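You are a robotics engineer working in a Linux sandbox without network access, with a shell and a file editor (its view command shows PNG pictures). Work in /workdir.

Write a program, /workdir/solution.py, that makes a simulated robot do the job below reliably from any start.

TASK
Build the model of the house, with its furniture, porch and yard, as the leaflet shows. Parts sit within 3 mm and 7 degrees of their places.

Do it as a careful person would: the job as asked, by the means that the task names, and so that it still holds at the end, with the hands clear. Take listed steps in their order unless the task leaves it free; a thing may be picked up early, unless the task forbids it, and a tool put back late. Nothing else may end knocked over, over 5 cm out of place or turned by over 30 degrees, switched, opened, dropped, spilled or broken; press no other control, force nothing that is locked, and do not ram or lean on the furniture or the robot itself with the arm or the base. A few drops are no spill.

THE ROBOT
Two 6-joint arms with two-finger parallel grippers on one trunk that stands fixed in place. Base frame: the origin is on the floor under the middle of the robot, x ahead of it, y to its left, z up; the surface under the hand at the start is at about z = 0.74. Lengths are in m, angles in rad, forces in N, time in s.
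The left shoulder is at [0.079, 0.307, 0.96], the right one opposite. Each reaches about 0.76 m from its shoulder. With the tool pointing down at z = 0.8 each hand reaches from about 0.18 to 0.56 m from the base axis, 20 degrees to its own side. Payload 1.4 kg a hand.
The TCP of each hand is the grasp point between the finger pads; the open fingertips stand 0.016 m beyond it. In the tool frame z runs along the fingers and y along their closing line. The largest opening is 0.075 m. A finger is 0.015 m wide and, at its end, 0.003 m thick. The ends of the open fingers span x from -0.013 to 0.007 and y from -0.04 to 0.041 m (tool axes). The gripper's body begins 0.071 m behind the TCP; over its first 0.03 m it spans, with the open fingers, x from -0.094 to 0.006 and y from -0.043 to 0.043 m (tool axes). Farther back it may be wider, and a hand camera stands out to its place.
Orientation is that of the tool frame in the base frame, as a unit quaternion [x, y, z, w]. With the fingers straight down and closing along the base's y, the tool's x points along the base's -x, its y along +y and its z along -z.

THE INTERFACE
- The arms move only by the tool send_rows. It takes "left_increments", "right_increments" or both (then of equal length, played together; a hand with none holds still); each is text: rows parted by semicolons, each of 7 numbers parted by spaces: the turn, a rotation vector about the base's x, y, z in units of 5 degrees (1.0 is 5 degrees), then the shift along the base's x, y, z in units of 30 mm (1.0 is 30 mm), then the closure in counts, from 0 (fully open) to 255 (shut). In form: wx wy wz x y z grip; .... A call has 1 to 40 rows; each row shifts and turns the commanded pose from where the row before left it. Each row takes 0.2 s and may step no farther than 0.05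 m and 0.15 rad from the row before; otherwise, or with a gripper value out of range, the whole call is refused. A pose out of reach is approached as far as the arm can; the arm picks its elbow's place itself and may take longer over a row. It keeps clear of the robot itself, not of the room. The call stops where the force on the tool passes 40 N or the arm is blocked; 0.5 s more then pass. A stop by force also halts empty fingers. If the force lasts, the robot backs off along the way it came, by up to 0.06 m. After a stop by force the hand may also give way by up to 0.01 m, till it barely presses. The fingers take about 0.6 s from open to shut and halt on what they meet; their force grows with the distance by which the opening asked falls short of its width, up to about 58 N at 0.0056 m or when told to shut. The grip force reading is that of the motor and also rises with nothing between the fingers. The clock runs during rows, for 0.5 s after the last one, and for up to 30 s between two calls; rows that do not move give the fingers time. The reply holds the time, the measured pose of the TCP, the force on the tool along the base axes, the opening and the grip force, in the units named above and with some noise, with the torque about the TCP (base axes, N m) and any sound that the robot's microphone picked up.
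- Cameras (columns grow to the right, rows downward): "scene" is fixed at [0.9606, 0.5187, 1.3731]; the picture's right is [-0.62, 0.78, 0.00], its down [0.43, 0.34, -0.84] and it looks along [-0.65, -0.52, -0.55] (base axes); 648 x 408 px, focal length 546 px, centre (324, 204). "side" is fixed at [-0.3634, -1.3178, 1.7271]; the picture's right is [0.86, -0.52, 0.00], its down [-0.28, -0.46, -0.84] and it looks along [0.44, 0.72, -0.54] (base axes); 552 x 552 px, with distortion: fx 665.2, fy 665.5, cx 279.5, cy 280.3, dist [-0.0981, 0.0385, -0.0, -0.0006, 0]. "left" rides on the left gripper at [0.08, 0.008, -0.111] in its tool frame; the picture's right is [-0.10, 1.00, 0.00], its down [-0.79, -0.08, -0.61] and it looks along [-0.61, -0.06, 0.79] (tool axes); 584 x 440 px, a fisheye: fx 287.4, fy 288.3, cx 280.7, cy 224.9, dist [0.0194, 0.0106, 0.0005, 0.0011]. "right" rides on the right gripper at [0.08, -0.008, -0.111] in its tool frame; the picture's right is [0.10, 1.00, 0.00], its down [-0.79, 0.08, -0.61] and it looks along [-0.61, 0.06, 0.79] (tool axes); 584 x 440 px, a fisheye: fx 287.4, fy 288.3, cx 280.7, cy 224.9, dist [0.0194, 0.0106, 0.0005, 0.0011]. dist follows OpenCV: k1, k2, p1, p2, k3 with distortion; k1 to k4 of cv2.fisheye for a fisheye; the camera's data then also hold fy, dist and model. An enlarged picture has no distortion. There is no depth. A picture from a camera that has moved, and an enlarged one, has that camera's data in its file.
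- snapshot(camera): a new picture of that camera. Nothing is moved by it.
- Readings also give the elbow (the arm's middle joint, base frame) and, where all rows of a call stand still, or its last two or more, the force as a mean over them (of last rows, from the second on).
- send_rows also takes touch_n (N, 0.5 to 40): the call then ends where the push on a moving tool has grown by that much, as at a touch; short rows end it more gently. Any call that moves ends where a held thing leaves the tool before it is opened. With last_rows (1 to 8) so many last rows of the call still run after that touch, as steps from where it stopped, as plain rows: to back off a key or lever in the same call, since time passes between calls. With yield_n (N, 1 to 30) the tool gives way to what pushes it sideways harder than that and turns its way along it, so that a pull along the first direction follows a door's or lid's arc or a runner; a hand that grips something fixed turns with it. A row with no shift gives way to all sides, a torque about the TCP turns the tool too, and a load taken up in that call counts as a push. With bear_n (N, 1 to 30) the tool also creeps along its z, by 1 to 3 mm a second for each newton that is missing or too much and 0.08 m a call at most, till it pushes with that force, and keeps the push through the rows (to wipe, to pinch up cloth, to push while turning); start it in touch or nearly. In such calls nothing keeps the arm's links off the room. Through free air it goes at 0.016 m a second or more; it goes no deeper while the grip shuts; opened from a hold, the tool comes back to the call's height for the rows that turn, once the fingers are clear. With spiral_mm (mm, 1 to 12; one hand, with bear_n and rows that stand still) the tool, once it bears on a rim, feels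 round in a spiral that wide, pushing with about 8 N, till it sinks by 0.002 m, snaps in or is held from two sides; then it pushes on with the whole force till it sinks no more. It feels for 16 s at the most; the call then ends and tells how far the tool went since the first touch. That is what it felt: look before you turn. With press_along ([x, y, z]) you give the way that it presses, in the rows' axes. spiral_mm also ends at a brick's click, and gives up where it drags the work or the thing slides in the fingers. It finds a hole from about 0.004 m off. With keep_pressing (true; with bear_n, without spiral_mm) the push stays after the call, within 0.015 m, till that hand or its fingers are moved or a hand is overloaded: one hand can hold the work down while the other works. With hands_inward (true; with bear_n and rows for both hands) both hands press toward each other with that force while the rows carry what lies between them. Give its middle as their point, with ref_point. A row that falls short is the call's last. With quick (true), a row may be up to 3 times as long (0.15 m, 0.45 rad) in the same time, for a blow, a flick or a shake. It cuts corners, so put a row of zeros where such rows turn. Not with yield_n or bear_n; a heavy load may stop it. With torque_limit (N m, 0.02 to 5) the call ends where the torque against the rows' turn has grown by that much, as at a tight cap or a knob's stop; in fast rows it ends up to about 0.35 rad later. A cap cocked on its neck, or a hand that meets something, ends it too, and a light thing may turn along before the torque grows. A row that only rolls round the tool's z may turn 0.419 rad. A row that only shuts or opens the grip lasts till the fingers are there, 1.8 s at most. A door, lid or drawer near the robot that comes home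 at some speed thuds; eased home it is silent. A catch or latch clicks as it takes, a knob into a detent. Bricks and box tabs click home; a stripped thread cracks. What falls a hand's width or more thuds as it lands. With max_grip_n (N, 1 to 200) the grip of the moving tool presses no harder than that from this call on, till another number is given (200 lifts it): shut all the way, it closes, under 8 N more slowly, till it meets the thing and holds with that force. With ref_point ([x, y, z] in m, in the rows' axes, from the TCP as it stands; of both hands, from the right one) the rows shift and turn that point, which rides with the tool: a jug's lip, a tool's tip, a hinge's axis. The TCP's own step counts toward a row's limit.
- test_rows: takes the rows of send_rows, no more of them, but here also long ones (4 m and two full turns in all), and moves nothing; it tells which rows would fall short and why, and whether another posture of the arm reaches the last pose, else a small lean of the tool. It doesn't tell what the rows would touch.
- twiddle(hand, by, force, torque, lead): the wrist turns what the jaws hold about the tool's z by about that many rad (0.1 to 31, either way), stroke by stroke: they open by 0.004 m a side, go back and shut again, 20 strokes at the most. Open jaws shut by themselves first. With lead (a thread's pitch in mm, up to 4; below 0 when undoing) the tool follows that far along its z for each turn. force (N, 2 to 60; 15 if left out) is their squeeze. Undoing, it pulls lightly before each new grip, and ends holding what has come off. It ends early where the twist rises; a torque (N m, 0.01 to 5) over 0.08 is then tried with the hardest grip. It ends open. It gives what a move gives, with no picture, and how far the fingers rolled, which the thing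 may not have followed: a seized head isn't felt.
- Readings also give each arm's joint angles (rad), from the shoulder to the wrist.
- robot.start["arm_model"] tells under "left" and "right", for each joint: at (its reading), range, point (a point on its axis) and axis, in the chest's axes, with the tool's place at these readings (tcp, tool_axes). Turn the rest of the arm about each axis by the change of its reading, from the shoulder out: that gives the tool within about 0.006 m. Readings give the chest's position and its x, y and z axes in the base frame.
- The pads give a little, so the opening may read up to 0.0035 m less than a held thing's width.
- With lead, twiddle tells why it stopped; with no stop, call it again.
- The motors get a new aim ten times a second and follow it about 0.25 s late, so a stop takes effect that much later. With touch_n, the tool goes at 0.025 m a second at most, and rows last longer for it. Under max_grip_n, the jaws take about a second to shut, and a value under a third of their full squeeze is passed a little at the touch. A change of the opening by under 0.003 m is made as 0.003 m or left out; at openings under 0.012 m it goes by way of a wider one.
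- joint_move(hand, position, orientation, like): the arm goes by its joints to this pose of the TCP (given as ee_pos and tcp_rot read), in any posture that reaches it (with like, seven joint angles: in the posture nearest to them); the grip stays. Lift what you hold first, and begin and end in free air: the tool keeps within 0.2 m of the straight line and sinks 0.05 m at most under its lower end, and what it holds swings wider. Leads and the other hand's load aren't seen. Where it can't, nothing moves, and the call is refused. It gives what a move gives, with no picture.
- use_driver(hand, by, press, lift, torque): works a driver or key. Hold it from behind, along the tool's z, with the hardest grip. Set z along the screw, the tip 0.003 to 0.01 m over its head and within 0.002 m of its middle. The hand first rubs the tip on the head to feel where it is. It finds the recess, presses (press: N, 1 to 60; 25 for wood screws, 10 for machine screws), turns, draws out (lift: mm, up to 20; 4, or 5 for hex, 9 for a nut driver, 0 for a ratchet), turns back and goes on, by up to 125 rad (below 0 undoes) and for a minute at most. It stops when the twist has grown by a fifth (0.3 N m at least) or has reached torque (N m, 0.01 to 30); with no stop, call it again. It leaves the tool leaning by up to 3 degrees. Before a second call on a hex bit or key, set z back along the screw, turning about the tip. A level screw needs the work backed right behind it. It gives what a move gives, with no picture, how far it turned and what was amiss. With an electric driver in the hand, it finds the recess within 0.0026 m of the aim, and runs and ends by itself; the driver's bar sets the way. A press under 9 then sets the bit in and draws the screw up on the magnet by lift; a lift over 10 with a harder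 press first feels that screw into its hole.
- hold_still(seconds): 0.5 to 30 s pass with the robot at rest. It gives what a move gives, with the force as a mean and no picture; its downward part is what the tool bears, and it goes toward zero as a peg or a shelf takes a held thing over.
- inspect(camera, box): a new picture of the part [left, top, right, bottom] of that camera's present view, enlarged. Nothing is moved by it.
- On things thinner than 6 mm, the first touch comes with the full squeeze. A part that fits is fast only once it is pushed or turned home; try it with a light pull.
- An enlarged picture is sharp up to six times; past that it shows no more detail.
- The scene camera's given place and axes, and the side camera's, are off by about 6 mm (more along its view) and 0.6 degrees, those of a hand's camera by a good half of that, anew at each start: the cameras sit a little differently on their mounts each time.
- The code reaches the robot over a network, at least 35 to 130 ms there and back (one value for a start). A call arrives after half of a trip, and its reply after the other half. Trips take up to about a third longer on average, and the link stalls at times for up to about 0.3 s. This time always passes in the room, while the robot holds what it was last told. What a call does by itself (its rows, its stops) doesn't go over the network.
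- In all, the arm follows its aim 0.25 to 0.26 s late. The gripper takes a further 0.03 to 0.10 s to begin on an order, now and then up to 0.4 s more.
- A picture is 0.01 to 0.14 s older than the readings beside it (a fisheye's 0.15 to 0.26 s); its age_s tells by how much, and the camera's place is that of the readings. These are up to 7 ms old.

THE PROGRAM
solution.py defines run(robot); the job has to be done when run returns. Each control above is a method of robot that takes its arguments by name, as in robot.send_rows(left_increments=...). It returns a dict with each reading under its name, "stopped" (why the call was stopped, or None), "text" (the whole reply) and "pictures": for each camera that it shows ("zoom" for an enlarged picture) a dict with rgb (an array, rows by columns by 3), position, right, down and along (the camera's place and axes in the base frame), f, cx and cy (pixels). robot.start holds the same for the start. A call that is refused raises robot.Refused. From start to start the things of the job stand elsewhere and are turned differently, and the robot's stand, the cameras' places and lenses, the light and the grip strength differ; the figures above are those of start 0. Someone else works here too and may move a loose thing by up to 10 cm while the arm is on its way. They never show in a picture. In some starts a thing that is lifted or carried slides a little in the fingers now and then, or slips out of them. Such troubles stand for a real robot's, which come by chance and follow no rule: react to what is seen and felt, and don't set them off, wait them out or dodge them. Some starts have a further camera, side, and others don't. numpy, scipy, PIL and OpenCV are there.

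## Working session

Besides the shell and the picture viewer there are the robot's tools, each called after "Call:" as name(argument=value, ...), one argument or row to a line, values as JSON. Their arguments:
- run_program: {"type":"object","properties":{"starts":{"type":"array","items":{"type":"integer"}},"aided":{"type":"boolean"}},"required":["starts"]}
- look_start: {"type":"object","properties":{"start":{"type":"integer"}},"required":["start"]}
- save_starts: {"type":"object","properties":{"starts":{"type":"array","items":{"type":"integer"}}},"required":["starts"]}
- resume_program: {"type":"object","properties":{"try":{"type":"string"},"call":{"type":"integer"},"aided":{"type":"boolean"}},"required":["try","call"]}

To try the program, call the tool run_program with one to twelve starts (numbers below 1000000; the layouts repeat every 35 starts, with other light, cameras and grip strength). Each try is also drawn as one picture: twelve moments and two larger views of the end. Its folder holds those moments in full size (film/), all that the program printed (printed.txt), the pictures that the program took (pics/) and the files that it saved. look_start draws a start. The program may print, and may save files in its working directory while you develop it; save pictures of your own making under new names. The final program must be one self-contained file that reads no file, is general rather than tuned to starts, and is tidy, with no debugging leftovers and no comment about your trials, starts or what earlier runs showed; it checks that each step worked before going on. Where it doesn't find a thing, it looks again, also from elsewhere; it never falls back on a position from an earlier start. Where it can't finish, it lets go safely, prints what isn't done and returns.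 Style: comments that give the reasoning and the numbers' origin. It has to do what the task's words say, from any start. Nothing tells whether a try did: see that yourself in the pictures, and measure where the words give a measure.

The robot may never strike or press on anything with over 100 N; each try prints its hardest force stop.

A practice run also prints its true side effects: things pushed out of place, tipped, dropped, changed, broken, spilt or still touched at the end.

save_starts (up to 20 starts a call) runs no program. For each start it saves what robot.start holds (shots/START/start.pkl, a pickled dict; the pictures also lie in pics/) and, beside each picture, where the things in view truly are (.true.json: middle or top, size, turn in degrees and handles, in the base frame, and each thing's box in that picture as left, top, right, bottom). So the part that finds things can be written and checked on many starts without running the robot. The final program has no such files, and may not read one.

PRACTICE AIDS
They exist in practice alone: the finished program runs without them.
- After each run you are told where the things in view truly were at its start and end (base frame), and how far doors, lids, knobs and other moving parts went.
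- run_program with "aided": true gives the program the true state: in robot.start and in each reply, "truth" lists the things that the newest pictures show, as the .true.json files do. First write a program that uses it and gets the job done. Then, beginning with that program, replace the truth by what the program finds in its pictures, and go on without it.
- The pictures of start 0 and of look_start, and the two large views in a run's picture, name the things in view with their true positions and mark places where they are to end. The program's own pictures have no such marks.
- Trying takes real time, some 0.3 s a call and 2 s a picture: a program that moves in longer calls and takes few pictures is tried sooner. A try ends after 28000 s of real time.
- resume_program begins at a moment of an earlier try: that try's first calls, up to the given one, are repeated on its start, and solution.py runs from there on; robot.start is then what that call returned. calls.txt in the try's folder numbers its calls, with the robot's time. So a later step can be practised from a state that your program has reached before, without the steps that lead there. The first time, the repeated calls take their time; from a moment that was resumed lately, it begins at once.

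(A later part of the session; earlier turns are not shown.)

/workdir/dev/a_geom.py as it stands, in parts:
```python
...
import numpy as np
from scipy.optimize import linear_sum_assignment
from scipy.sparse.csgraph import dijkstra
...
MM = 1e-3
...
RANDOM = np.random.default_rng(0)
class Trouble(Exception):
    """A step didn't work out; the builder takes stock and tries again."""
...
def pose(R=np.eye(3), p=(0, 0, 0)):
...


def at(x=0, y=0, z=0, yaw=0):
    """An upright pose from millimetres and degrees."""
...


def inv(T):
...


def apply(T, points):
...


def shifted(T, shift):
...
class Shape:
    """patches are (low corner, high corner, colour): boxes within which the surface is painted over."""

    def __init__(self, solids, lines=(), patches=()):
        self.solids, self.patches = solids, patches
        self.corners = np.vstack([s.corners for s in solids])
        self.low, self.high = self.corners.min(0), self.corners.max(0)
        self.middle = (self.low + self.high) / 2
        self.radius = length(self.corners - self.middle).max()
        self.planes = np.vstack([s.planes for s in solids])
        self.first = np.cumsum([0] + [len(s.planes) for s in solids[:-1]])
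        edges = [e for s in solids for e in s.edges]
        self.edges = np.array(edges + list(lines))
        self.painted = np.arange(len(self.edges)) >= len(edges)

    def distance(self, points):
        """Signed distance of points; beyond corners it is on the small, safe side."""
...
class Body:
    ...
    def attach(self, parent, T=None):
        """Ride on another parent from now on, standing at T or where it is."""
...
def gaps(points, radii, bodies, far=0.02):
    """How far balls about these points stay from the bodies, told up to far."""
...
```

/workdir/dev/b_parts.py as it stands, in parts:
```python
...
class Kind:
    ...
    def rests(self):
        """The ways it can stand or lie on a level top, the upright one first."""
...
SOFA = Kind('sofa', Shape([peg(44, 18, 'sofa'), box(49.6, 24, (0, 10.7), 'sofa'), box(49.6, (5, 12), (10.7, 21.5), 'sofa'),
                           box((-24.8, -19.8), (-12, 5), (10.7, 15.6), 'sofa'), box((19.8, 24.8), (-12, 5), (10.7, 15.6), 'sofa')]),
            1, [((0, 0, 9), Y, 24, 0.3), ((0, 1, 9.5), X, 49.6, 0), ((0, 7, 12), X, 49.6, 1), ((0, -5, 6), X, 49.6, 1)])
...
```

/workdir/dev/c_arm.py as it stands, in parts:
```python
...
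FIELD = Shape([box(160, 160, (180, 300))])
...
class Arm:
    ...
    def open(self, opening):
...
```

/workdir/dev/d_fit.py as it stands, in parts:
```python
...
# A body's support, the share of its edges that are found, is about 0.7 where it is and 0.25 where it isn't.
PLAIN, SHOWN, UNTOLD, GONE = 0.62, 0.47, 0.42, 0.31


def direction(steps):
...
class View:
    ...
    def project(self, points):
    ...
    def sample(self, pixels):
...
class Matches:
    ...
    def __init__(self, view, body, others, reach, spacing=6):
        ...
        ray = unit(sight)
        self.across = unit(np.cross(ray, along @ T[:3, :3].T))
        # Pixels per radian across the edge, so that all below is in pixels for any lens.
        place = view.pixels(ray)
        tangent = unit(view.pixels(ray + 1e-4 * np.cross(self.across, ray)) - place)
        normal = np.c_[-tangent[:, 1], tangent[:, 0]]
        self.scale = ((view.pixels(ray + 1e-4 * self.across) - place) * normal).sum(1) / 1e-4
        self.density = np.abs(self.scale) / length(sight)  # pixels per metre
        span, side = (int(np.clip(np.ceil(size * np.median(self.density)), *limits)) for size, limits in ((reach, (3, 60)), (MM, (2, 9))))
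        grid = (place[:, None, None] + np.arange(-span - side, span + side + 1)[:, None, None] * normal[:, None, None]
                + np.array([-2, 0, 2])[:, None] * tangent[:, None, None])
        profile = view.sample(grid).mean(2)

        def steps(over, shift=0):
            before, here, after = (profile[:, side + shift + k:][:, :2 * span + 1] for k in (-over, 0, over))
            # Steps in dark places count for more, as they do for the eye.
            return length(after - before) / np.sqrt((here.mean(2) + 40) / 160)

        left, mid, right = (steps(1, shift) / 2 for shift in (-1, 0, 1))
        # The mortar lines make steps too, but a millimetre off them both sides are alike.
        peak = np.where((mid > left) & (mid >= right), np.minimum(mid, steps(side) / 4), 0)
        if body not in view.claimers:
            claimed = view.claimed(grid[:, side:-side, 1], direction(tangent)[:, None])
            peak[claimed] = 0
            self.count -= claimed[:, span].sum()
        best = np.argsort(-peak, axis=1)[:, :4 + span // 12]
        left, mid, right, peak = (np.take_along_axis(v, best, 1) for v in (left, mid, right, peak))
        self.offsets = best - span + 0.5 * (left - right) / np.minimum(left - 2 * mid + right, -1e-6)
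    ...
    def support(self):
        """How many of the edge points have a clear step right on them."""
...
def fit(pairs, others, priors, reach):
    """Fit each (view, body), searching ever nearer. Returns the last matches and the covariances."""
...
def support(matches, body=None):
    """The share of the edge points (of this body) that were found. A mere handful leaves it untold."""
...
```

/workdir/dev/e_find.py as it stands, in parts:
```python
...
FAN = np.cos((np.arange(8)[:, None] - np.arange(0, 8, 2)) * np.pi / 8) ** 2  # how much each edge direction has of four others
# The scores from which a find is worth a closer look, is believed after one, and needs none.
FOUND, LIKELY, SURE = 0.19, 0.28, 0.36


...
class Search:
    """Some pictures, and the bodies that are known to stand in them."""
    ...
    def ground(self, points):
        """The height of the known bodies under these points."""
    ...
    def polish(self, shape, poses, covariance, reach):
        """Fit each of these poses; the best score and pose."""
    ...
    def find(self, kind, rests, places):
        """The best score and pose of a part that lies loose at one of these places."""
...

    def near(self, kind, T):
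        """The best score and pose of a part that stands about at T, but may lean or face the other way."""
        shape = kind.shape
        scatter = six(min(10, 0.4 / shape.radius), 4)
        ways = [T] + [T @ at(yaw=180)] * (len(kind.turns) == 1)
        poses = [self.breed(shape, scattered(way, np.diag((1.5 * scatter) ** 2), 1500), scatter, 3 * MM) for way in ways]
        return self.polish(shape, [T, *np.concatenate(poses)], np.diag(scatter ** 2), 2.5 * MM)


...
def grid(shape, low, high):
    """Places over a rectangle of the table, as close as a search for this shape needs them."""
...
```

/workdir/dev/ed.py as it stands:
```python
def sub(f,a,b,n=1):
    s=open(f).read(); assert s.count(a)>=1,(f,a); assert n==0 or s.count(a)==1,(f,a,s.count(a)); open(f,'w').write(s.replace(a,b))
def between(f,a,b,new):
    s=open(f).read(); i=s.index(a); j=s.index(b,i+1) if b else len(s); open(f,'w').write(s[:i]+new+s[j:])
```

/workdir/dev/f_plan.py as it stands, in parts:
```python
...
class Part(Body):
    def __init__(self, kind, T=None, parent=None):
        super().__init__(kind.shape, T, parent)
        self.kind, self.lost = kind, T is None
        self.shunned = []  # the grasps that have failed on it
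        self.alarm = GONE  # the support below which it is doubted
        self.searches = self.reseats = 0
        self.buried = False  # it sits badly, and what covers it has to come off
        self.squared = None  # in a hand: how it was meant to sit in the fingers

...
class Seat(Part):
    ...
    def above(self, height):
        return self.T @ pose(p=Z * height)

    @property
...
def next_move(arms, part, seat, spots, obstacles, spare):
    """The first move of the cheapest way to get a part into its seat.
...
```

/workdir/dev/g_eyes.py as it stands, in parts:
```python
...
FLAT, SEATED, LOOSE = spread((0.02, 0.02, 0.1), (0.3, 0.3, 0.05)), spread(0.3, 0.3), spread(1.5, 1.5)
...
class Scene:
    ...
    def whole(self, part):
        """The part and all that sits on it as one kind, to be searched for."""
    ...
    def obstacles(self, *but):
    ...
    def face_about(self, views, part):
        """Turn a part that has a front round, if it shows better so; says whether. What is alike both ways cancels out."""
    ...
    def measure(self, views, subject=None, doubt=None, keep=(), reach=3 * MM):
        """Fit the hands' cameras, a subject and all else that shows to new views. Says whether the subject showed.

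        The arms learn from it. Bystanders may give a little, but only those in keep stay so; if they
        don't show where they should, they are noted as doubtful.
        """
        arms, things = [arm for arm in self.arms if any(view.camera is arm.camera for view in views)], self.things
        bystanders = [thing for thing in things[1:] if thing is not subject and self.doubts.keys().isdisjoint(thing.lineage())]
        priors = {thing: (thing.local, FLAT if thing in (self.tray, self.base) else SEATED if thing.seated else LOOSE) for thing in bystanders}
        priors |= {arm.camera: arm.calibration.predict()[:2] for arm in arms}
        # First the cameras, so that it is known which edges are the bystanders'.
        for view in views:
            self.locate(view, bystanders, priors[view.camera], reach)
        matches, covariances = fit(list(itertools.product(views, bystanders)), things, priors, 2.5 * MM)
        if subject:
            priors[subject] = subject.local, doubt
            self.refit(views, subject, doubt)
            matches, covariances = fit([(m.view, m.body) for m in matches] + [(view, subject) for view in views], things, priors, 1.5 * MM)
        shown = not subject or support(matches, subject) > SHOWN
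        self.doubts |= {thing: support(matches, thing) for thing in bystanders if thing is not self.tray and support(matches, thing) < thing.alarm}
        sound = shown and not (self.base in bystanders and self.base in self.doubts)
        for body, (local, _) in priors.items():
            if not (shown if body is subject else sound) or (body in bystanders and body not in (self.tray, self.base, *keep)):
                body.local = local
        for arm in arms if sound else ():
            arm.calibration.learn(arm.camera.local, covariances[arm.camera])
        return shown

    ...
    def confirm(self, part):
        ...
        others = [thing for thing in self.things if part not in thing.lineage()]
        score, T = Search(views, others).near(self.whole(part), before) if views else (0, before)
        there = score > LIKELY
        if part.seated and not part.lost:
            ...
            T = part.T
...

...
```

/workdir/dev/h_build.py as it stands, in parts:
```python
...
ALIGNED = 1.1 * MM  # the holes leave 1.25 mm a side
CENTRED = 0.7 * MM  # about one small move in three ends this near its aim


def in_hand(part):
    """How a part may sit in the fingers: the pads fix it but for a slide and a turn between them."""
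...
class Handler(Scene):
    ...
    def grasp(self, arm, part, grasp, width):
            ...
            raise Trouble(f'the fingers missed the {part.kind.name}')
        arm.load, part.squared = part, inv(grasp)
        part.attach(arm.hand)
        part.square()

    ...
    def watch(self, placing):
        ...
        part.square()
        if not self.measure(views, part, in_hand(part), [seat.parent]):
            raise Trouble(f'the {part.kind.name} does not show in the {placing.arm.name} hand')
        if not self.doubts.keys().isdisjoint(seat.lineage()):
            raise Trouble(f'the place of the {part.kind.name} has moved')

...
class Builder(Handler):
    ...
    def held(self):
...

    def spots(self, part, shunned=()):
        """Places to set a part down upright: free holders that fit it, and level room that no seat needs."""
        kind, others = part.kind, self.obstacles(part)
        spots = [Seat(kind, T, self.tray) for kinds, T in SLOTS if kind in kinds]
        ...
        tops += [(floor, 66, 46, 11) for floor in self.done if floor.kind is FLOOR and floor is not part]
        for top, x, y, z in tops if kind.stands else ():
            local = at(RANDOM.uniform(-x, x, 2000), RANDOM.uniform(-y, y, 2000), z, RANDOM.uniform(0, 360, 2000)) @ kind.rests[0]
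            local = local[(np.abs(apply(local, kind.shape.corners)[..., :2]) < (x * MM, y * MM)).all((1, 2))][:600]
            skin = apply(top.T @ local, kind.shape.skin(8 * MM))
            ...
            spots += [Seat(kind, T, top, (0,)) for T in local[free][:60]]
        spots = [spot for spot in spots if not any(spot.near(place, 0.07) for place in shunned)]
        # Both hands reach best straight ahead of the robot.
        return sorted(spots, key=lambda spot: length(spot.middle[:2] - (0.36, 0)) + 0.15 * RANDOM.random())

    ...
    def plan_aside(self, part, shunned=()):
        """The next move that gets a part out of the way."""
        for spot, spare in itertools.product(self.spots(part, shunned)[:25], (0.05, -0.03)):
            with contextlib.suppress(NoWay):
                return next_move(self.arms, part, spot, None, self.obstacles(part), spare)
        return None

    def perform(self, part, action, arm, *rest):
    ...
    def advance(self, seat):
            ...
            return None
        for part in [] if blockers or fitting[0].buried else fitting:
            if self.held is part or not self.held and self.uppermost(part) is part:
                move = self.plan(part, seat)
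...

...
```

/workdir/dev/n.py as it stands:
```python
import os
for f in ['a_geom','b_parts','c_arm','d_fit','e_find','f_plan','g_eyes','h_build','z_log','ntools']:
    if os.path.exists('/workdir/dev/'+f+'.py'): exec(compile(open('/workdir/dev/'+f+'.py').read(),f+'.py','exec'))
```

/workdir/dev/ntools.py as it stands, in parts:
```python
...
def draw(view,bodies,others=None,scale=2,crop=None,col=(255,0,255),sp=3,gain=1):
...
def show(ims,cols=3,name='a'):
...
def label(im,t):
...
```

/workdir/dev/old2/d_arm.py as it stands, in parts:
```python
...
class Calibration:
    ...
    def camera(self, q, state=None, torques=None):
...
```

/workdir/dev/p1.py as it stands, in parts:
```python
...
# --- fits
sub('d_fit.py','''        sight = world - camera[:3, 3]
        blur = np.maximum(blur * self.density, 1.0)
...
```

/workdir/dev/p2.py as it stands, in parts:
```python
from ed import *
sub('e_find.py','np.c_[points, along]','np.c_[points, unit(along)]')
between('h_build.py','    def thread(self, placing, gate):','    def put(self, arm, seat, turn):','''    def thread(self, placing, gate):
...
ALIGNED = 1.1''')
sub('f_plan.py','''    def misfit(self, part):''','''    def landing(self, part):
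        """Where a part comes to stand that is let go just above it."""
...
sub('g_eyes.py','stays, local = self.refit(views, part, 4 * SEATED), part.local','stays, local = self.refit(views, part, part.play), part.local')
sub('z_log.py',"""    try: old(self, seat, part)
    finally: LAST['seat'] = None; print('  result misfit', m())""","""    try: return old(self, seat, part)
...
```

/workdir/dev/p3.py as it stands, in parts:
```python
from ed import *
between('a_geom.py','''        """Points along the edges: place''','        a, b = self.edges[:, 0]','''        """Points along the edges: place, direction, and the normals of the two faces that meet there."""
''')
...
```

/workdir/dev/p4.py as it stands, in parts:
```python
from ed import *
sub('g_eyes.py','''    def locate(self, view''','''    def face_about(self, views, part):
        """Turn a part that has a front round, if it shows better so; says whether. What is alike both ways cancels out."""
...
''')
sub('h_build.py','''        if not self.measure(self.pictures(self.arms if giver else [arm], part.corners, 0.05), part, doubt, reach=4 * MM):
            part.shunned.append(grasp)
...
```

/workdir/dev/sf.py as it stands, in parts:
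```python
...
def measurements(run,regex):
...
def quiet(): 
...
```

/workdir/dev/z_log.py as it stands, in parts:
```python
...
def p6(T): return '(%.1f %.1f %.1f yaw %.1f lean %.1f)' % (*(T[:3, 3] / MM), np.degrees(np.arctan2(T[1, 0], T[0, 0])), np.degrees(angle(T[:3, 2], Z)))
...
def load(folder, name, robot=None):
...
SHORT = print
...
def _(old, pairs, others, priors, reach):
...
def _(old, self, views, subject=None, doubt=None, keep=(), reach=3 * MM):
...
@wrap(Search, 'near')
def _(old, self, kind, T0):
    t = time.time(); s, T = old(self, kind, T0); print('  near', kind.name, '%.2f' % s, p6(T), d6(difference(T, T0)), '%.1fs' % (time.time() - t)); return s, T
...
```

```bash
cd /workdir/dev; export OMP_NUM_THREADS=1; python3 - <<'E'
from ed import *
sub('a_geom.py','''    """patches are (low corner, high corner, colour): boxes within which the surface is painted over."""

    def __init__(self, solids, lines=(), patches=()):
        self.solids, self.patches = solids, patches
''','''    """patches are (low corner, high corner, colour): boxes within which the surface is painted over.

    soft is how far (mm) its rounded edges smear a step of light, as a standard deviation.
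    """

    def __init__(self, solids, lines=(), patches=(), soft=0):
        self.solids, self.patches, self.soft = solids, patches, soft * MM
''')
sub('a_geom.py','from scipy.optimize','from scipy.ndimage import gaussian_filter1d\nfrom scipy.optimize')
sub('d_fit.py','''        span, side = (int(np.clip(np.ceil(size * np.median(self.density)), *limits)) for size, limits in ((reach, (3, 60)), (MM, (2, 9))))
''','''        span, side, soft = np.median(self.density) * np.array([reach, MM, body.shape.soft])
        span, side = int(np.clip(np.ceil(span), 3, 60)), int(np.clip(np.ceil(side), 2, 9) + soft)
''')
sub('d_fit.py','''        profile = view.sample(grid).mean(2)
''','''        profile = gaussian_filter1d(view.sample(grid).mean(2), soft + 0.01, 1, mode='nearest')
''')
sub('d_fit.py','''        left, mid, right = (steps(1, shift) / 2 for shift in (-1, 0, 1))
''','''        # A picture's own blur is about 1.2 px; what further smoothing takes off a step's slope is made up for.
        left, mid, right = (steps(1, shift) / 2 * np.hypot(1, soft / 1.2) for shift in (-1, 0, 1))
''')
E
cat > b3.py <<'E'
exec(open('n.py').read()); exec(open('sf.py').read())
cases=[]
for run in ('025_start4','025_start19','025_start5','025_start13','025_start0','025_start2/','025_start11'):
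    ms=measurements(run.rstrip('/')+('' if run[-1]!='/' else ''),r'sofa\[') if run[-1]!='/' else []
    cases+=ms[::max(1,len(ms)//5)][:6]
quiet()
for F,n in cases:
    out=[]
    for soft in (0,.3,.5,.7):
        SOFA.shape.soft=soft*MM
        sc,a=load(F,'m%03d'%n); a=list(a); part=a[1]
        for v in a[0]: v.camera.shape=FIELD
        sc.measure(*a)
        T=part.local
        s=support(fit([(v,part) for v in a[0]],sc.things,{part:(T,SEATED)},1.2*MM)[0]); 
        part.local=T@at(yaw=180); s2=support(fit([(v,part) for v in a[0]],sc.things,{part:(part.local,LOOSE)},2*MM)[0])
        part.local=T@at(3,4,yaw=12); s3=support(fit([(v,part) for v in a[0]],sc.things,{part:(part.local,SEATED)},1.2*MM)[0])
        out.append('%.2f/%.2f/%.2f'%(s,s2,s3))
    SHORT(F[-7:],n,len(a[0]),*out,flush=True)
E
time python3 b3.py
```

```text
_start4 36 1 0.47/0.37/0.25 0.43/0.36/0.23 0.41/0.34/0.21 0.40/0.33/0.19
_start4 39 1 0.47/0.43/0.24 0.46/0.34/0.20 0.44/0.37/0.19 0.42/0.34/0.18
_start4 40 2 0.61/0.43/0.32 0.60/0.44/0.31 0.57/0.39/0.30 0.56/0.38/0.29
_start4 41 2 0.63/0.44/0.31 0.62/0.44/0.30 0.61/0.41/0.30 0.58/0.40/0.27
_start4 42 2 0.65/0.40/0.36 0.62/0.36/0.32 0.59/0.39/0.29 0.57/0.39/0.28
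_start4 43 2 0.69/0.37/0.29 0.68/0.39/0.28 0.67/0.36/0.27 0.64/0.45/0.25
start19 36 1 0.37/0.25/0.23 0.35/0.25/0.22 0.34/0.24/0.21 0.30/0.21/0.20
start19 56 2 0.48/0.60/0.29 0.46/0.57/0.31 0.44/0.54/0.27 0.42/0.51/0.23
start19 62 2 0.48/0.61/0.29 0.47/0.58/0.27 0.45/0.56/0.25 0.42/0.51/0.22
start19 68 2 0.47/0.63/0.31 0.45/0.58/0.30 0.43/0.55/0.26 0.42/0.51/0.23
start19 74 2 0.45/0.65/0.30 0.42/0.62/0.26 0.40/0.58/0.24 0.38/0.53/0.23
start19 83 2 0.66/0.51/0.32 0.65/0.49/0.30 0.63/0.49/0.27 0.60/0.47/0.28
_start5 40 1 0.49/0.34/0.20 0.50/0.34/0.19 0.48/0.34/0.18 0.48/0.33/0.18
_start5 41 2 0.55/0.44/0.26 0.53/0.43/0.26 0.49/0.42/0.26 0.48/0.40/0.26
_start5 42 2 0.53/0.43/0.28 0.51/0.40/0.28 0.48/0.38/0.27 0.45/0.33/0.26
_start5 43 2 0.56/0.44/0.33 0.50/0.44/0.32 0.48/0.41/0.31 0.48/0.39/0.28
_start5 44 2 0.67/0.47/0.30 0.65/0.44/0.27 0.65/0.43/0.25 0.63/0.42/0.24
start13 36 1 0.56/0.42/0.24 0.56/0.42/0.22 0.55/0.42/0.22 0.53/0.41/0.21
start13 37 2 0.52/0.42/0.28 0.50/0.39/0.26 0.50/0.41/0.24 0.41/0.34/0.22
start13 38 2 0.53/0.39/0.28 0.52/0.38/0.27 0.51/0.39/0.26 0.49/0.37/0.24
start13 39 2 0.54/0.38/0.28 0.54/0.38/0.27 0.51/0.41/0.26 0.48/0.36/0.25
start13 40 2 0.68/0.45/0.31 0.66/0.44/0.27 0.67/0.42/0.26 0.66/0.42/0.24
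_start0 38 1 0.69/0.40/0.27 0.69/0.42/0.26 0.67/0.41/0.25 0.64/0.39/0.25
_start0 39 2 0.62/0.48/0.32 0.60/0.46/0.30 0.58/0.45/0.28 0.59/0.41/0.26
_start0 40 2 0.68/0.51/0.38 0.65/0.49/0.31 0.62/0.42/0.30 0.59/0.40/0.28
_start0 41 2 0.67/0.47/0.36 0.65/0.44/0.33 0.62/0.38/0.31 0.58/0.34/0.30
_start0 42 2 0.70/0.42/0.32 0.68/0.41/0.29 0.66/0.39/0.27 0.63/0.40/0.26
start11 38 1 0.66/0.45/0.24 0.66/0.46/0.27 0.65/0.44/0.26 0.63/0.44/0.22
start11 39 2 0.60/0.49/0.30 0.60/0.45/0.28 0.57/0.45/0.27 0.54/0.41/0.26
start11 40 2 0.58/0.44/0.30 0.57/0.43/0.29 0.55/0.39/0.26 0.53/0.36/0.26
start11 41 2 0.59/0.42/0.30 0.57/0.41/0.28 0.56/0.41/0.27 0.52/0.39/0.24
start11 42 2 0.67/0.43/0.32 0.66/0.40/0.30 0.65/0.40/0.27 0.61/0.36/0.27
real	1m27.680s
user	1m26.660s
sys	0m0.916s
```

```bash
cd /workdir/dev; export OMP_NUM_THREADS=1; cp old8/a_geom.py old8/d_fit.py .; cat > p5.py <<'E'
from ed import *
# ---- a lower bar for the sofa
sub('f_plan.py','''        self.alarm = GONE  # the support below which it is doubted
        self.searches = self.reseats = 0
''','''        self.alarm = GONE  # the support below which it is doubted
        self.searches = self.reseats = self.failures = 0
''')
sub('d_fit.py','''PLAIN, SHOWN, UNTOLD, GONE = 0.62, 0.47, 0.42, 0.31
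''','''PLAIN, SHOWN, UNTOLD, GONE = 0.62, 0.47, 0.42, 0.31
FAINT = {SOFA: 0.41}  # in place of SHOWN: it has rounded edges, and much the colour of the table
''')
sub('g_eyes.py','support(matches, subject) > SHOWN\n','support(matches, subject) > FAINT.get(subject.kind, SHOWN)\n')
# ---- all the ways of lying
sub('g_eyes.py','''        score, T = Search(views, others).near(self.whole(part), before) if views else (0, before)
''','''        score, T = Search(views, others).near(self.whole(part), before, not part.seated and part is not self.base) if views else (0, before)
''')
sub('e_find.py','''    def near(self, kind, T):
        """The best score and pose of a part that stands about at T, but may lean or face the other way."""
''','''    def near(self, kind, T, loose):
        """The best score and pose of a part that is about at T, but may lean, face the other way or, if loose, lie anyhow."""
''')
sub('e_find.py','''        return self.polish(shape, [T, *np.concatenate(poses)], np.diag(scatter ** 2), 2.5 * MM)
''','''        results = [self.polish(shape, [T, *np.concatenate(poses)], np.diag(scatter ** 2), 2.5 * MM)]
        if loose and results[0][0] < CERTAIN:
            places = grid(shape, *(apply(T, shape.middle) + np.array([[-0.6], [0.7]]) * shape.radius))
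            places[:, 2] = self.ground(places)
            results += [self.find(kind, [rest], places) for rest in kind.rests]
        return max(results, key=lambda result: result[0])
''')
sub('e_find.py','''# The scores from which a find is worth a closer look, is believed after one, and needs none.
FOUND, LIKELY, SURE = 0.19, 0.28, 0.36
''','''# The scores from which a find is worth a closer look, is believed after one, and needs none; no wrong pose gets the last.
FOUND, LIKELY, SURE, CERTAIN = 0.19, 0.28, 0.36, 0.6
''')
sub('z_log.py','def _(old, self, kind, T0):','def _(old, self, kind, T0, loose):')
# ---- places for a part that lies
sub('f_plan.py','''        return self.T @ pose(p=Z * height)
''','''        return shifted(self.T, self.parent.T[:3, 2] * height)
''')
sub('h_build.py','''    def spots(self, part, shunned=()):
        """Places to set a part down upright: free holders that fit it, and level room that no seat needs."""
''','''    def spots(self, part, lying=False):
        """Places to set a part down, upright or lying: free holders that fit it, and level room that no seat needs."""
''')
sub('h_build.py','''        for top, x, y, z in tops if kind.stands else ():
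            local = at(RANDOM.uniform(-x, x, 2000), RANDOM.uniform(-y, y, 2000), z, RANDOM.uniform(0, 360, 2000)) @ kind.rests[0]
''','''        rests = np.array(kind.rests[1:] if lying else kind.rests[:kind.stands])
        for top, x, y, z in tops if len(rests) else ():
            local = at(RANDOM.uniform(-x, x, 2000), RANDOM.uniform(-y, y, 2000), z, RANDOM.uniform(0, 360, 2000)) @ RANDOM.choice(rests, 2000)
''')
sub('h_build.py','''        spots = [spot for spot in spots if not any(spot.near(place, 0.07) for place in shunned)]
''','')
sub('h_build.py','''        """The next move that gets a part out of the way."""
        for spot, spare in itertools.product(self.spots(part, shunned)[:25], (0.05, -0.03)):
            with contextlib.suppress(NoWay):
                return next_move(self.arms, part, spot, None, self.obstacles(part), spare)
        return None
''','''        """The next move that gets a part away from these places, to where later steps won't hem it in."""
        later = [seat for seat in self.seats[len(self.done):] if seat.parent in self.things]
        for lying in (False, True)[:1 + (part is self.held)]:
            spots = [spot for spot in self.spots(part, lying) if not any(spot.near(place, 0.07) for place in shunned)]
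            spots.sort(key=lambda spot: gaps(spot.corners, 0, later, 0.05).min() < 0.045)
            for spot, spare in itertools.product(spots[:25], (0.05, -0.03)):
                with contextlib.suppress(NoWay):
                    return next_move(self.arms, part, spot, None, self.obstacles(part), spare)
        return None
''')
# ---- a part that keeps failing is set down and taken afresh
sub('h_build.py','''        if not self.measure(views, part, in_hand(part), [seat.parent]):
            raise Trouble(f'the {part.kind.name} does not show in the {placing.arm.name} hand')
''','''        shown = self.measure(views, part, in_hand(part), [seat.parent])
        if self.face_about(views, part):
            part.squared = part.squared @ at(yaw=180)
            raise Trouble(f'the {part.kind.name} is held the other way round')
        if not shown and (part.failures < 2 * TRIES or seat.gates[0]):  # on level ground it can be set down unseen
            raise Trouble(f'the {part.kind.name} does not show in the {placing.arm.name} hand')
''')
sub('h_build.py','''CENTRED = 0.7 * MM  # about one small move in three ends this near its aim
''','''CENTRED = 0.7 * MM  # about one small move in three ends this near its aim
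TRIES = 3           # after so many troubles with a held part, it is set down and taken afresh
''')
sub('h_build.py','''        arm.load, part.squared = part, inv(grasp)
''','''        arm.load, part.squared, part.failures = part, inv(grasp), 0
''')
sub('h_build.py','''        for part in [] if blockers or fitting[0].buried else fitting:
''','''        if self.held and self.held.failures >= TRIES:
            move = self.plan_aside(self.held, last_resort=False)
            if move:
                self.perform(self.held, *move)
                self.doubts |= dict.fromkeys((move[2].parent, seat.parent), 1)
                return None
        for part in [] if blockers or fitting[0].buried else fitting:
''')
E
grep -n "def gaps" -A16 a_geom.py; grep -n "def shifted" -A6 a_geom.py; sed -n 136,182p z_log.py
```

```text
304:def gaps(points, radii, bodies, far=0.02):
305-    """How far balls about these points stay from the bodies, told up to far."""
306-    flat = np.ascontiguousarray(points.reshape(-1, 3).T)
307-    radii = np.broadcast_to(radii, points.shape[:-1]).ravel()
308-    result = np.full(len(radii), far)
309-    if len(radii):
310-        low, high = flat - (radii + far), flat + (radii + far)
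311-        lowest, highest = low.min(1), high.max(1)
312-        for body in bodies:
313-            T, corners = body.T, body.corners
314-            first, last = corners.min(0), corners.max(0)
315-            if np.all((lowest < last) & (highest > first)):
316-                near = np.flatnonzero(np.all((low < last[:, None]) & (high > first[:, None]), 0))
317-                for chunk in np.array_split(near, len(near) // 4000 + 1):
318-                    distance = body.shape.distance((flat[:, chunk].T - T[:3, 3]) @ T[:3, :3])
319-                    result[chunk] = np.minimum(result[chunk], distance - radii[chunk])
320-    return result.reshape(points.shape[:-1])
79:def shifted(T, shift):
80-    return pose(T[..., :3, :3], T[..., :3, 3] + shift)
81-
82-
83-def nudged(T, change):
84-    """T turned about its own origin and shifted, both in the outer axes."""
85-    return pose(turn(change[..., :3]) @ T[..., :3, :3], T[..., :3, 3] + change[..., 3:])
def _(old, self, kind, rests, places):
    t = time.time(); s, T = old(self, kind, rests, places); print('  find', kind.name, len(rests), len(places), '%.2f' % s, p6(T), '%.1fs' % (time.time() - t)); return s, T
@wrap(Search, 'near')
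def _(old, self, kind, T0):
    t = time.time(); s, T = old(self, kind, T0); print('  near', kind.name, '%.2f' % s, p6(T), d6(difference(T, T0)), '%.1fs' % (time.time() - t)); return s, T
@wrap(Scene, 'confirm')
def _(old, self, part):
    print(' confirm', name_of(part), p6(part.T)); LAST['confirms'] = LAST.get('confirms', 0) + 1; LAST['refits'] = True
    try: r = old(self, part)
    finally: LAST['refits'] = False
    print('  there' if r else '  NOT THERE', 'seated' if part.seated else ''); return r
def err(arm, goal): return d6(difference(arm.hand.T @ pose(p=Z * .009), goal @ pose(p=Z * .009)))
@wrap(Arm, 'glide')
def _(old, self, goal, *a, **k):
    d = length(goal[:3, 3] - self.hand.T[:3, 3]) / MM; ok = old(self, goal, *a, **k); ok or print('   PRESSING c%d' % calls(self)); print('   %s c%d %.0f' % ('fix' if a else 'glide', calls(self), d), err(self, goal), 'lead', ((self.aim - self.q) * 1e3).round().astype(int), 'F', np.round(self.robot.last[self.name + '_ft_force']).astype(int)); return ok
@wrap(Arm, 'send')
def _(old, self, aims, *a, **k):
    old(self, aims, *a, **k); LAST.setdefault('sends', []).append((self.name, np.array(aims), self.q, self.trend, bool(self.load), calls(self)))
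@wrap(Arm, 'shut')
def _(old, self, force):
    T = self.hand.T; old(self, force); print('   shut %.1f' % (self.opening / MM), self.robot.last[self.name + '_grip_force'], err(self, T))
@wrap(Scene, 'travel')
def _(old, self, arm, goal):
    n, t = calls(self), time.time(); old(self, arm, goal); print('   travel', arm.name, calls(self) - n, '%.1fs' % (time.time() - t), err(arm, arm.tool(goal)))
@wrap(Handler, 'take')
def _(old, self, arm, part, grasp, width):
    print(' TAKE c%d' % calls(self), arm.name, name_of(part), p6(part.T), 'width %.1f lean %.0f' % (width / MM, angle((part.T @ grasp)[:3, 2], -Z) / DEG), (apply(grasp, Z * .009) / MM).round()); old(self, arm, part, grasp, width)
@wrap(Handler, 'put')
def _(old, self, arm, seat, turn):
    part = arm.load; print(' PUT c%d' % calls(self), arm.name, name_of(part), 'seat' if seat in self.seats else 'SPOT', p6(seat.T), 'lean %.0f' % (angle((seat.T @ turn @ inv(part.local))[:3, 2], -Z) / DEG)); LAST['seat'] = seat, turn, part
    try: old(self, arm, seat, turn)
    finally: LAST['seat'] = None
    print('  result', d6(difference(inv(seat.T) @ part.T, turn)), 'misfit %.1f %.1f' % tuple(np.divide(seat.misfit(part), (MM, DEG))))
@wrap(Scene, 'measure')
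def _(old, self, *a, **k):
    ok = old(self, *a, **k)
    if LAST.get('seat'): seat, turn, part = LAST['seat']; print('     rel', d6(difference(inv(seat.T) @ part.T, turn)))
    return ok
@wrap(Builder, 'step')
def _(old, self):
    if LOG: dump(self, 's%04d' % calls(self))
    print('STEP c%d t%.0f' % (calls(self), time.time() - LAST.get('t0', 0)))
    if LAST.get('until') and LAST['until'](self): return False
    try: return old(self)
    except Trouble as e: both('TROUBLE c%d step %d' % (calls(self), len(self.done) + 1), e); raise
```

```bash
cd /workdir/dev; export OMP_NUM_THREADS=1; python3 - <<'E'
s=open('p5.py').read()
i=s.index("sub('h_build.py','''        \"\"\"The next move that gets a part out of the way.")
j=s.index("# ---- a part that keeps failing")
s=s[:i]+'''between('h_build.py','    def plan_aside','    def perform',\'\'\'    def plan_aside(self, part, shunned=(), lying=False):
        """The next move that gets a part away from these places, best to where later steps won't hem it in."""
        later = [seat for seat in self.seats[len(self.done):] if seat.parent in self.things]
        spots = [spot for spot in self.spots(part, lying) if not any(spot.near(place, 0.07) for place in shunned)]
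        spots.sort(key=lambda spot: gaps(spot.corners, 0, later, 0.05).min() < 0.045)
        for spot, spare in itertools.product(spots[:25] + spots[25::5], (0.05, -0.03)):
            with contextlib.suppress(NoWay):
                return next_move(self.arms, part, spot, None, self.obstacles(part), spare)
        return None

\'\'\')
'''+s[j:]
i=s.index("sub('h_build.py','''        for part in [] if blockers")
s=s[:i]+'''sub('h_build.py',\'\'\'        for part in [] if blockers or fitting[0].buried else fitting:
\'\'\',\'\'\'        held, weary = self.held, self.held and self.held.failures >= TRIES
        move = weary and self.plan_aside(held)
        if move:
            self.perform(held, *move)
            held.shunned.append(inv(held.squared))
            self.doubts |= dict.fromkeys((held, seat.parent), 1)
            return None
        for part in [] if blockers or fitting[0].buried else fitting:
\'\'\')
sub('h_build.py',\'\'\'            move = self.plan_aside(part, [place for place in wanted if place is not part])
\'\'\',\'\'\'            move = self.plan_aside(part, [place for place in wanted if place is not part]) or weary and self.plan_aside(part, lying=True)
\'\'\')
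sub('h_build.py',\'\'\'                troubles, stopped = troubles + 1, getattr(trouble, 'arm', None)
\'\'\',\'\'\'                troubles, stopped = troubles + 1, getattr(trouble, 'arm', None)
                if self.held:
                    self.held.failures += 1
\'\'\')
sub('z_log.py','s, T = old(self, kind, T0);','s, T = old(self, kind, T0, loose);')
'''
open('p5.py','w').write(s)
E
python3 p5.py && sed -n '/def advance/,/def recover/p' h_build.py; ./mk; cat z_run.py
cat > b4.py <<'E'
exec(open('n.py').read())
# confirm replays: pairs of measure numbers
F=glob.glob('/workdir/runs/%s'%sys.argv[1])[0]
ims=[]
for spec in sys.argv[3:]:
    views=[]
    for n in spec.split(','):
        sc,a=load(F,'m%03d'%int(n)); v=a[0][0]; v.camera.shape=FIELD; sc.measure([v],reach=6*MM); views.append(v)
    part=next(p for p in sc.parts if p.kind.name.startswith(sys.argv[2]))
    others=[t for t in sc.things if t is not part]
    s,T=Search(views,others).near(part.kind,part.T,True); part.attach(None,T); part.lost=False; SHORT('about',sc.face_about(views,part),p6(part.T))
    for v in views:
        p=v.project(part.corners); c=(p.min(0)+p.max(0))/2; h=(p.max(0)-p.min(0)).max()*.7; s=300/(2*h); crop=[c[0]-h,c[1]-h,c[0]+h,c[1]+h]
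        ims.append(label(draw(v,[part],sc.things,scale=s,crop=crop,gain=1.4,sp=8),spec))
show(ims,4)
E
python3 b4.py 025_start20 sofa 22,23 39,40 42,43 45,46 | cut -c1-150
```

```text
    def advance(self, seat):
        """One move toward filling a seat: with its part, or with what is in the way of that."""
        loose = [part for part in self.parts[1:] if part in self.things and part not in self.done]
        fitting = [part for part in loose if part.kind is seat.kind]
        fitting.sort(key=lambda part: (not part.buried, part is not self.held, any(self.sitter(other) is part for other in self.seats),
                                       length(part.middle - seat.middle)))
        blockers = [part for part in self.above(seat, 0, seat.gates[0] + OVERHEAD) if part is not fitting[0]]
        if fitting[0].buried and not blockers and not self.held:
            fitting[0].buried = False
            return None
        held, weary = self.held, self.held and self.held.failures >= TRIES
        move = weary and self.plan_aside(held)
        if move:
            self.perform(held, *move)
            held.shunned.append(inv(held.squared))
            self.doubts |= dict.fromkeys((held, seat.parent), 1)
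            return None
        for part in [] if blockers or fitting[0].buried else fitting:
            if self.held is part or not self.held and self.uppermost(part) is part:
                move = self.plan(part, seat)
                if move:
                    return self.perform(part, *move)
        wanted = seat, fitting[0]
        neighbours = [part for part in loose if part not in fitting and any(part.near(place, place.shape.radius + 0.03) for place in wanted)]
        neighbours.sort(key=lambda part: min(length(part.middle - place.middle) for place in wanted))
        for part in [self.held] if self.held else map(self.uppermost, blockers + neighbours):
            move = self.plan_aside(part, [place for place in wanted if place is not part]) or weary and self.plan_aside(part, lying=True)
            if move:
                return self.perform(part, *move)
        if not self.held:
            self.doubts[fitting[0]] = 1
        raise NoWay(f'no grasp brings the {seat.kind.name} to its place')

    def recover(self, arm):
RESUME = None
UNTIL = 20
MOST = 2000
real_run = run
def run(robot):
    global LOG
    robot = Recorder(robot); LAST['t0'] = time.time(); LOG = open('log.txt', 'w')
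    LAST['until'] = lambda b: UNTIL < 20 and len(b.done) >= UNTIL or robot.calls > MOST
    made = []
    init = Scene.__init__; Scene.__init__ = lambda self, r: (init(self, r), made.append(self))[0]
    try:
        if RESUME:
            b = load(RESUME[0], 's%04d' % RESUME[1], robot); robot.calls = RESUME[1]; made.append(b); b.build(); b.finish()
        else:
            real_run(robot)
    except Exception: both(traceback.format_exc())
    b = made[0]
    both('seated', sum(bool(b.sitter(s)) for s in b.seats), 'worst', np.max([np.divide(s.misfit(b.sitter(s)), (MM, DEG)) for s in b.seats if b.sitter(s)] + [(0, 0)], 0).round(1), 'confirms', LAST.get('confirms', 0))
    dump(b, 'end')
    pickle.dump((robot.moves, LAST.get('sends')), open('rec/moves.pkl', 'wb')); both('time %.0f calls %d' % (time.time() - LAST['t0'], robot.calls))
  m1 c0 p[-1] ok 0.1s lawn_base 0.42/0 | cam[-0.07 -0.02  0.07 -0.1  -0.54  0.42]
   locate 0.24 -> 0.59 [0. 0. 0. 0. 0. 0.]
  m2 c0 p[-1] ok 0.2s lawn_base 0.42/0 | cam[ 0.11  0.07  0.01 -0.26  0.55 -0.26]
  find sofa 1 81 0.40 (472.2 438.7 746.5 yaw 57.4 lean 16.4) 0.2s
  find sofa 1 81 0.21 (461.2 412.5 760.1 yaw -124.2 lean 82.5) 0.4s
  find sofa 1 81 0.52 (483.7 431.2 752.3 yaw 49.7 lean 91.2) 0.3s
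  find sofa 1 81 0.43 (484.3 430.9 752.1 yaw -130.6 lean 93.3) 0.3s
  find sofa 1 81 0.25 (462.4 417.4 760.6 yaw 62.1 lean 71.7) 0.3s
  find sofa 1 81 0.33 (482.2 431.7 757.5 yaw -120.4 lean 143.5) 0.2s
  find sofa 1 81 0.34 (473.4 438.9 745.5 yaw 59.4 lean 53.5) 0.2s
  find sofa 1 81 0.29 (474.2 439.9 755.3 yaw 58.1 lean 32.1) 0.2s
  find sofa 1 81 0.26 (461.4 419.0 761.2 yaw 81.6 lean 70.1) 0.2s
  find sofa 1 81 0.52 (483.6 431.3 752.4 yaw 49.9 lean 91.1) 0.2s
  near sofa 0.52 (483.7 431.2 752.3 yaw 49.7 lean 91.2) [ 110.88  -91.73 -106.62    7.91   -6.36    9.94] 3.6s
about False (483.7 431.2 752.3 yaw 49.7 lean 91.2)
  m3 c0 p[-1] ok 0.1s lawn_base 0.42/0 | cam[-0.05  0.02 -0.03 -0.02 -0.56  0.06]
  m4 c0 p[-1] ok 0.1s lawn_base 0.42/0 | cam[ 0.    0.05 -0.04 -0.19  0.08 -0.25]
  find sofa 1 81 0.27 (482.0 436.2 743.8 yaw -132.0 lean 8.8) 0.2s
  find sofa 1 81 0.19 (476.3 420.7 764.0 yaw -26.3 lean 85.7) 0.2s
  find sofa 1 81 0.53 (483.2 431.2 752.7 yaw 49.4 lean 90.8) 0.2s
  find sofa 1 81 0.45 (483.3 431.2 753.0 yaw -130.2 lean 89.6) 0.2s
  find sofa 1 81 0.23 (475.9 420.4 763.9 yaw 136.6 lean 85.6) 0.2s
  find sofa 1 81 0.29 (476.6 433.8 756.6 yaw 45.8 lean 172.3) 0.2s
  find sofa 1 81 0.45 (483.2 431.1 753.0 yaw -130.8 lean 89.3) 0.2s
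  find sofa 1 81 0.20 (460.7 440.9 760.1 yaw 112.9 lean 71.5) 0.2s
  find sofa 1 81 0.16 (470.3 436.9 753.0 yaw -49.9 lean 55.1) 0.2s
  find sofa 1 81 0.54 (483.2 431.3 752.6 yaw 49.3 lean 90.6) 0.2s
  near sofa 0.54 (483.2 431.3 752.6 yaw 49.3 lean 90.6) [-49.64 -74.56  -8.33   7.11  -3.38   1.2 ] 2.6s
about False (483.2 431.3 752.6 yaw 49.3 lean 90.6)
  m5 c0 p[-1] ok 0.1s lawn_base 0.42/0 | cam[-0.    0.07  0.03  0.03  0.27 -0.84]
  m6 c0 p[-1] ok 0.1s lawn_base 0.42/0 | cam[ 0.01  0.06  0.01 -0.14  0.08 -0.06]
  find sofa 1 81 0.34 (478.9 433.2 742.4 yaw -119.2 lean 21.4) 0.2s
  find sofa 1 81 0.20 (468.6 417.0 763.7 yaw -54.0 lean 88.5) 0.2s
  find sofa 1 81 0.55 (482.8 431.4 752.7 yaw 49.5 lean 89.8) 0.2s
  find sofa 1 81 0.40 (482.9 431.1 753.2 yaw -130.4 lean 88.4) 0.2s
  find sofa 1 81 0.19 (468.6 414.0 757.7 yaw 119.2 lean 82.3) 0.2s
  find sofa 1 81 0.32 (480.8 435.1 758.6 yaw 42.9 lean 172.3) 0.2s
  find sofa 1 81 0.39 (482.9 431.1 753.2 yaw -130.5 lean 88.0) 0.2s
  find sofa 1 81 0.19 (471.3 442.0 759.7 yaw 96.0 lean 70.9) 0.2s
  find sofa 1 81 0.21 (463.7 424.9 760.4 yaw -33.0 lean 63.1) 0.2s
  find sofa 1 81 0.55 (482.8 431.4 752.7 yaw 49.4 lean 89.8) 0.2s
  near sofa 0.55 (482.8 431.4 752.7 yaw 49.5 lean 89.8) [-79.15 -95.06   0.07   6.69   1.07   5.52] 2.6s
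about False (482.8 431.4 752.7 yaw 49.5 lean 89.8)
  m7 c0 p[-1] ok 0.1s lawn_base 0.42/0 | cam[ 0.07 -0.04  0.   -0.53 -0.02  0.46]
  m8 c0 p[-1] ok 0.1s lawn_base 0.42/0 | cam[ 0.04  0.05  0.03 -0.17  0.34 -0.02]
  find sofa 1 81 0.33 (476.0 434.6 751.5 yaw 59.0 lean 3.4) 0.2s
  find sofa 1 81 0.19 (468.9 420.6 763.1 yaw -104.2 lean 85.1) 0.2s
  find sofa 1 81 0.50 (483.8 430.9 752.3 yaw 49.6 lean 92.2) 0.2s
  find sofa 1 81 0.42 (484.1 430.7 752.4 yaw -130.6 lean 93.7) 0.2s
  find sofa 1 81 0.27 (459.3 417.2 760.0 yaw 33.1 lean 77.6) 0.2s
  find sofa 1 81 0.32 (478.6 431.6 763.6 yaw -129.6 lean 164.4) 0.2s
  find sofa 1 81 0.32 (479.0 433.5 756.5 yaw -121.3 lean 59.9) 0.2s
  find sofa 1 81 0.19 (459.5 418.2 763.5 yaw -157.9 lean 72.5) 0.2s
  find sofa 1 81 0.27 (459.7 418.3 765.5 yaw 47.5 lean 70.5) 0.2s
  find sofa 1 81 0.50 (483.8 430.9 752.3 yaw 49.5 lean 91.8) 0.2s
  near sofa 0.50 (483.8 430.9 752.3 yaw 49.6 lean 92.2) [-77.63  79.71 132.75   8.28  -3.77  10.52] 2.6s
about False (483.8 430.9 752.3 yaw 49.6 lean 92.2)
```

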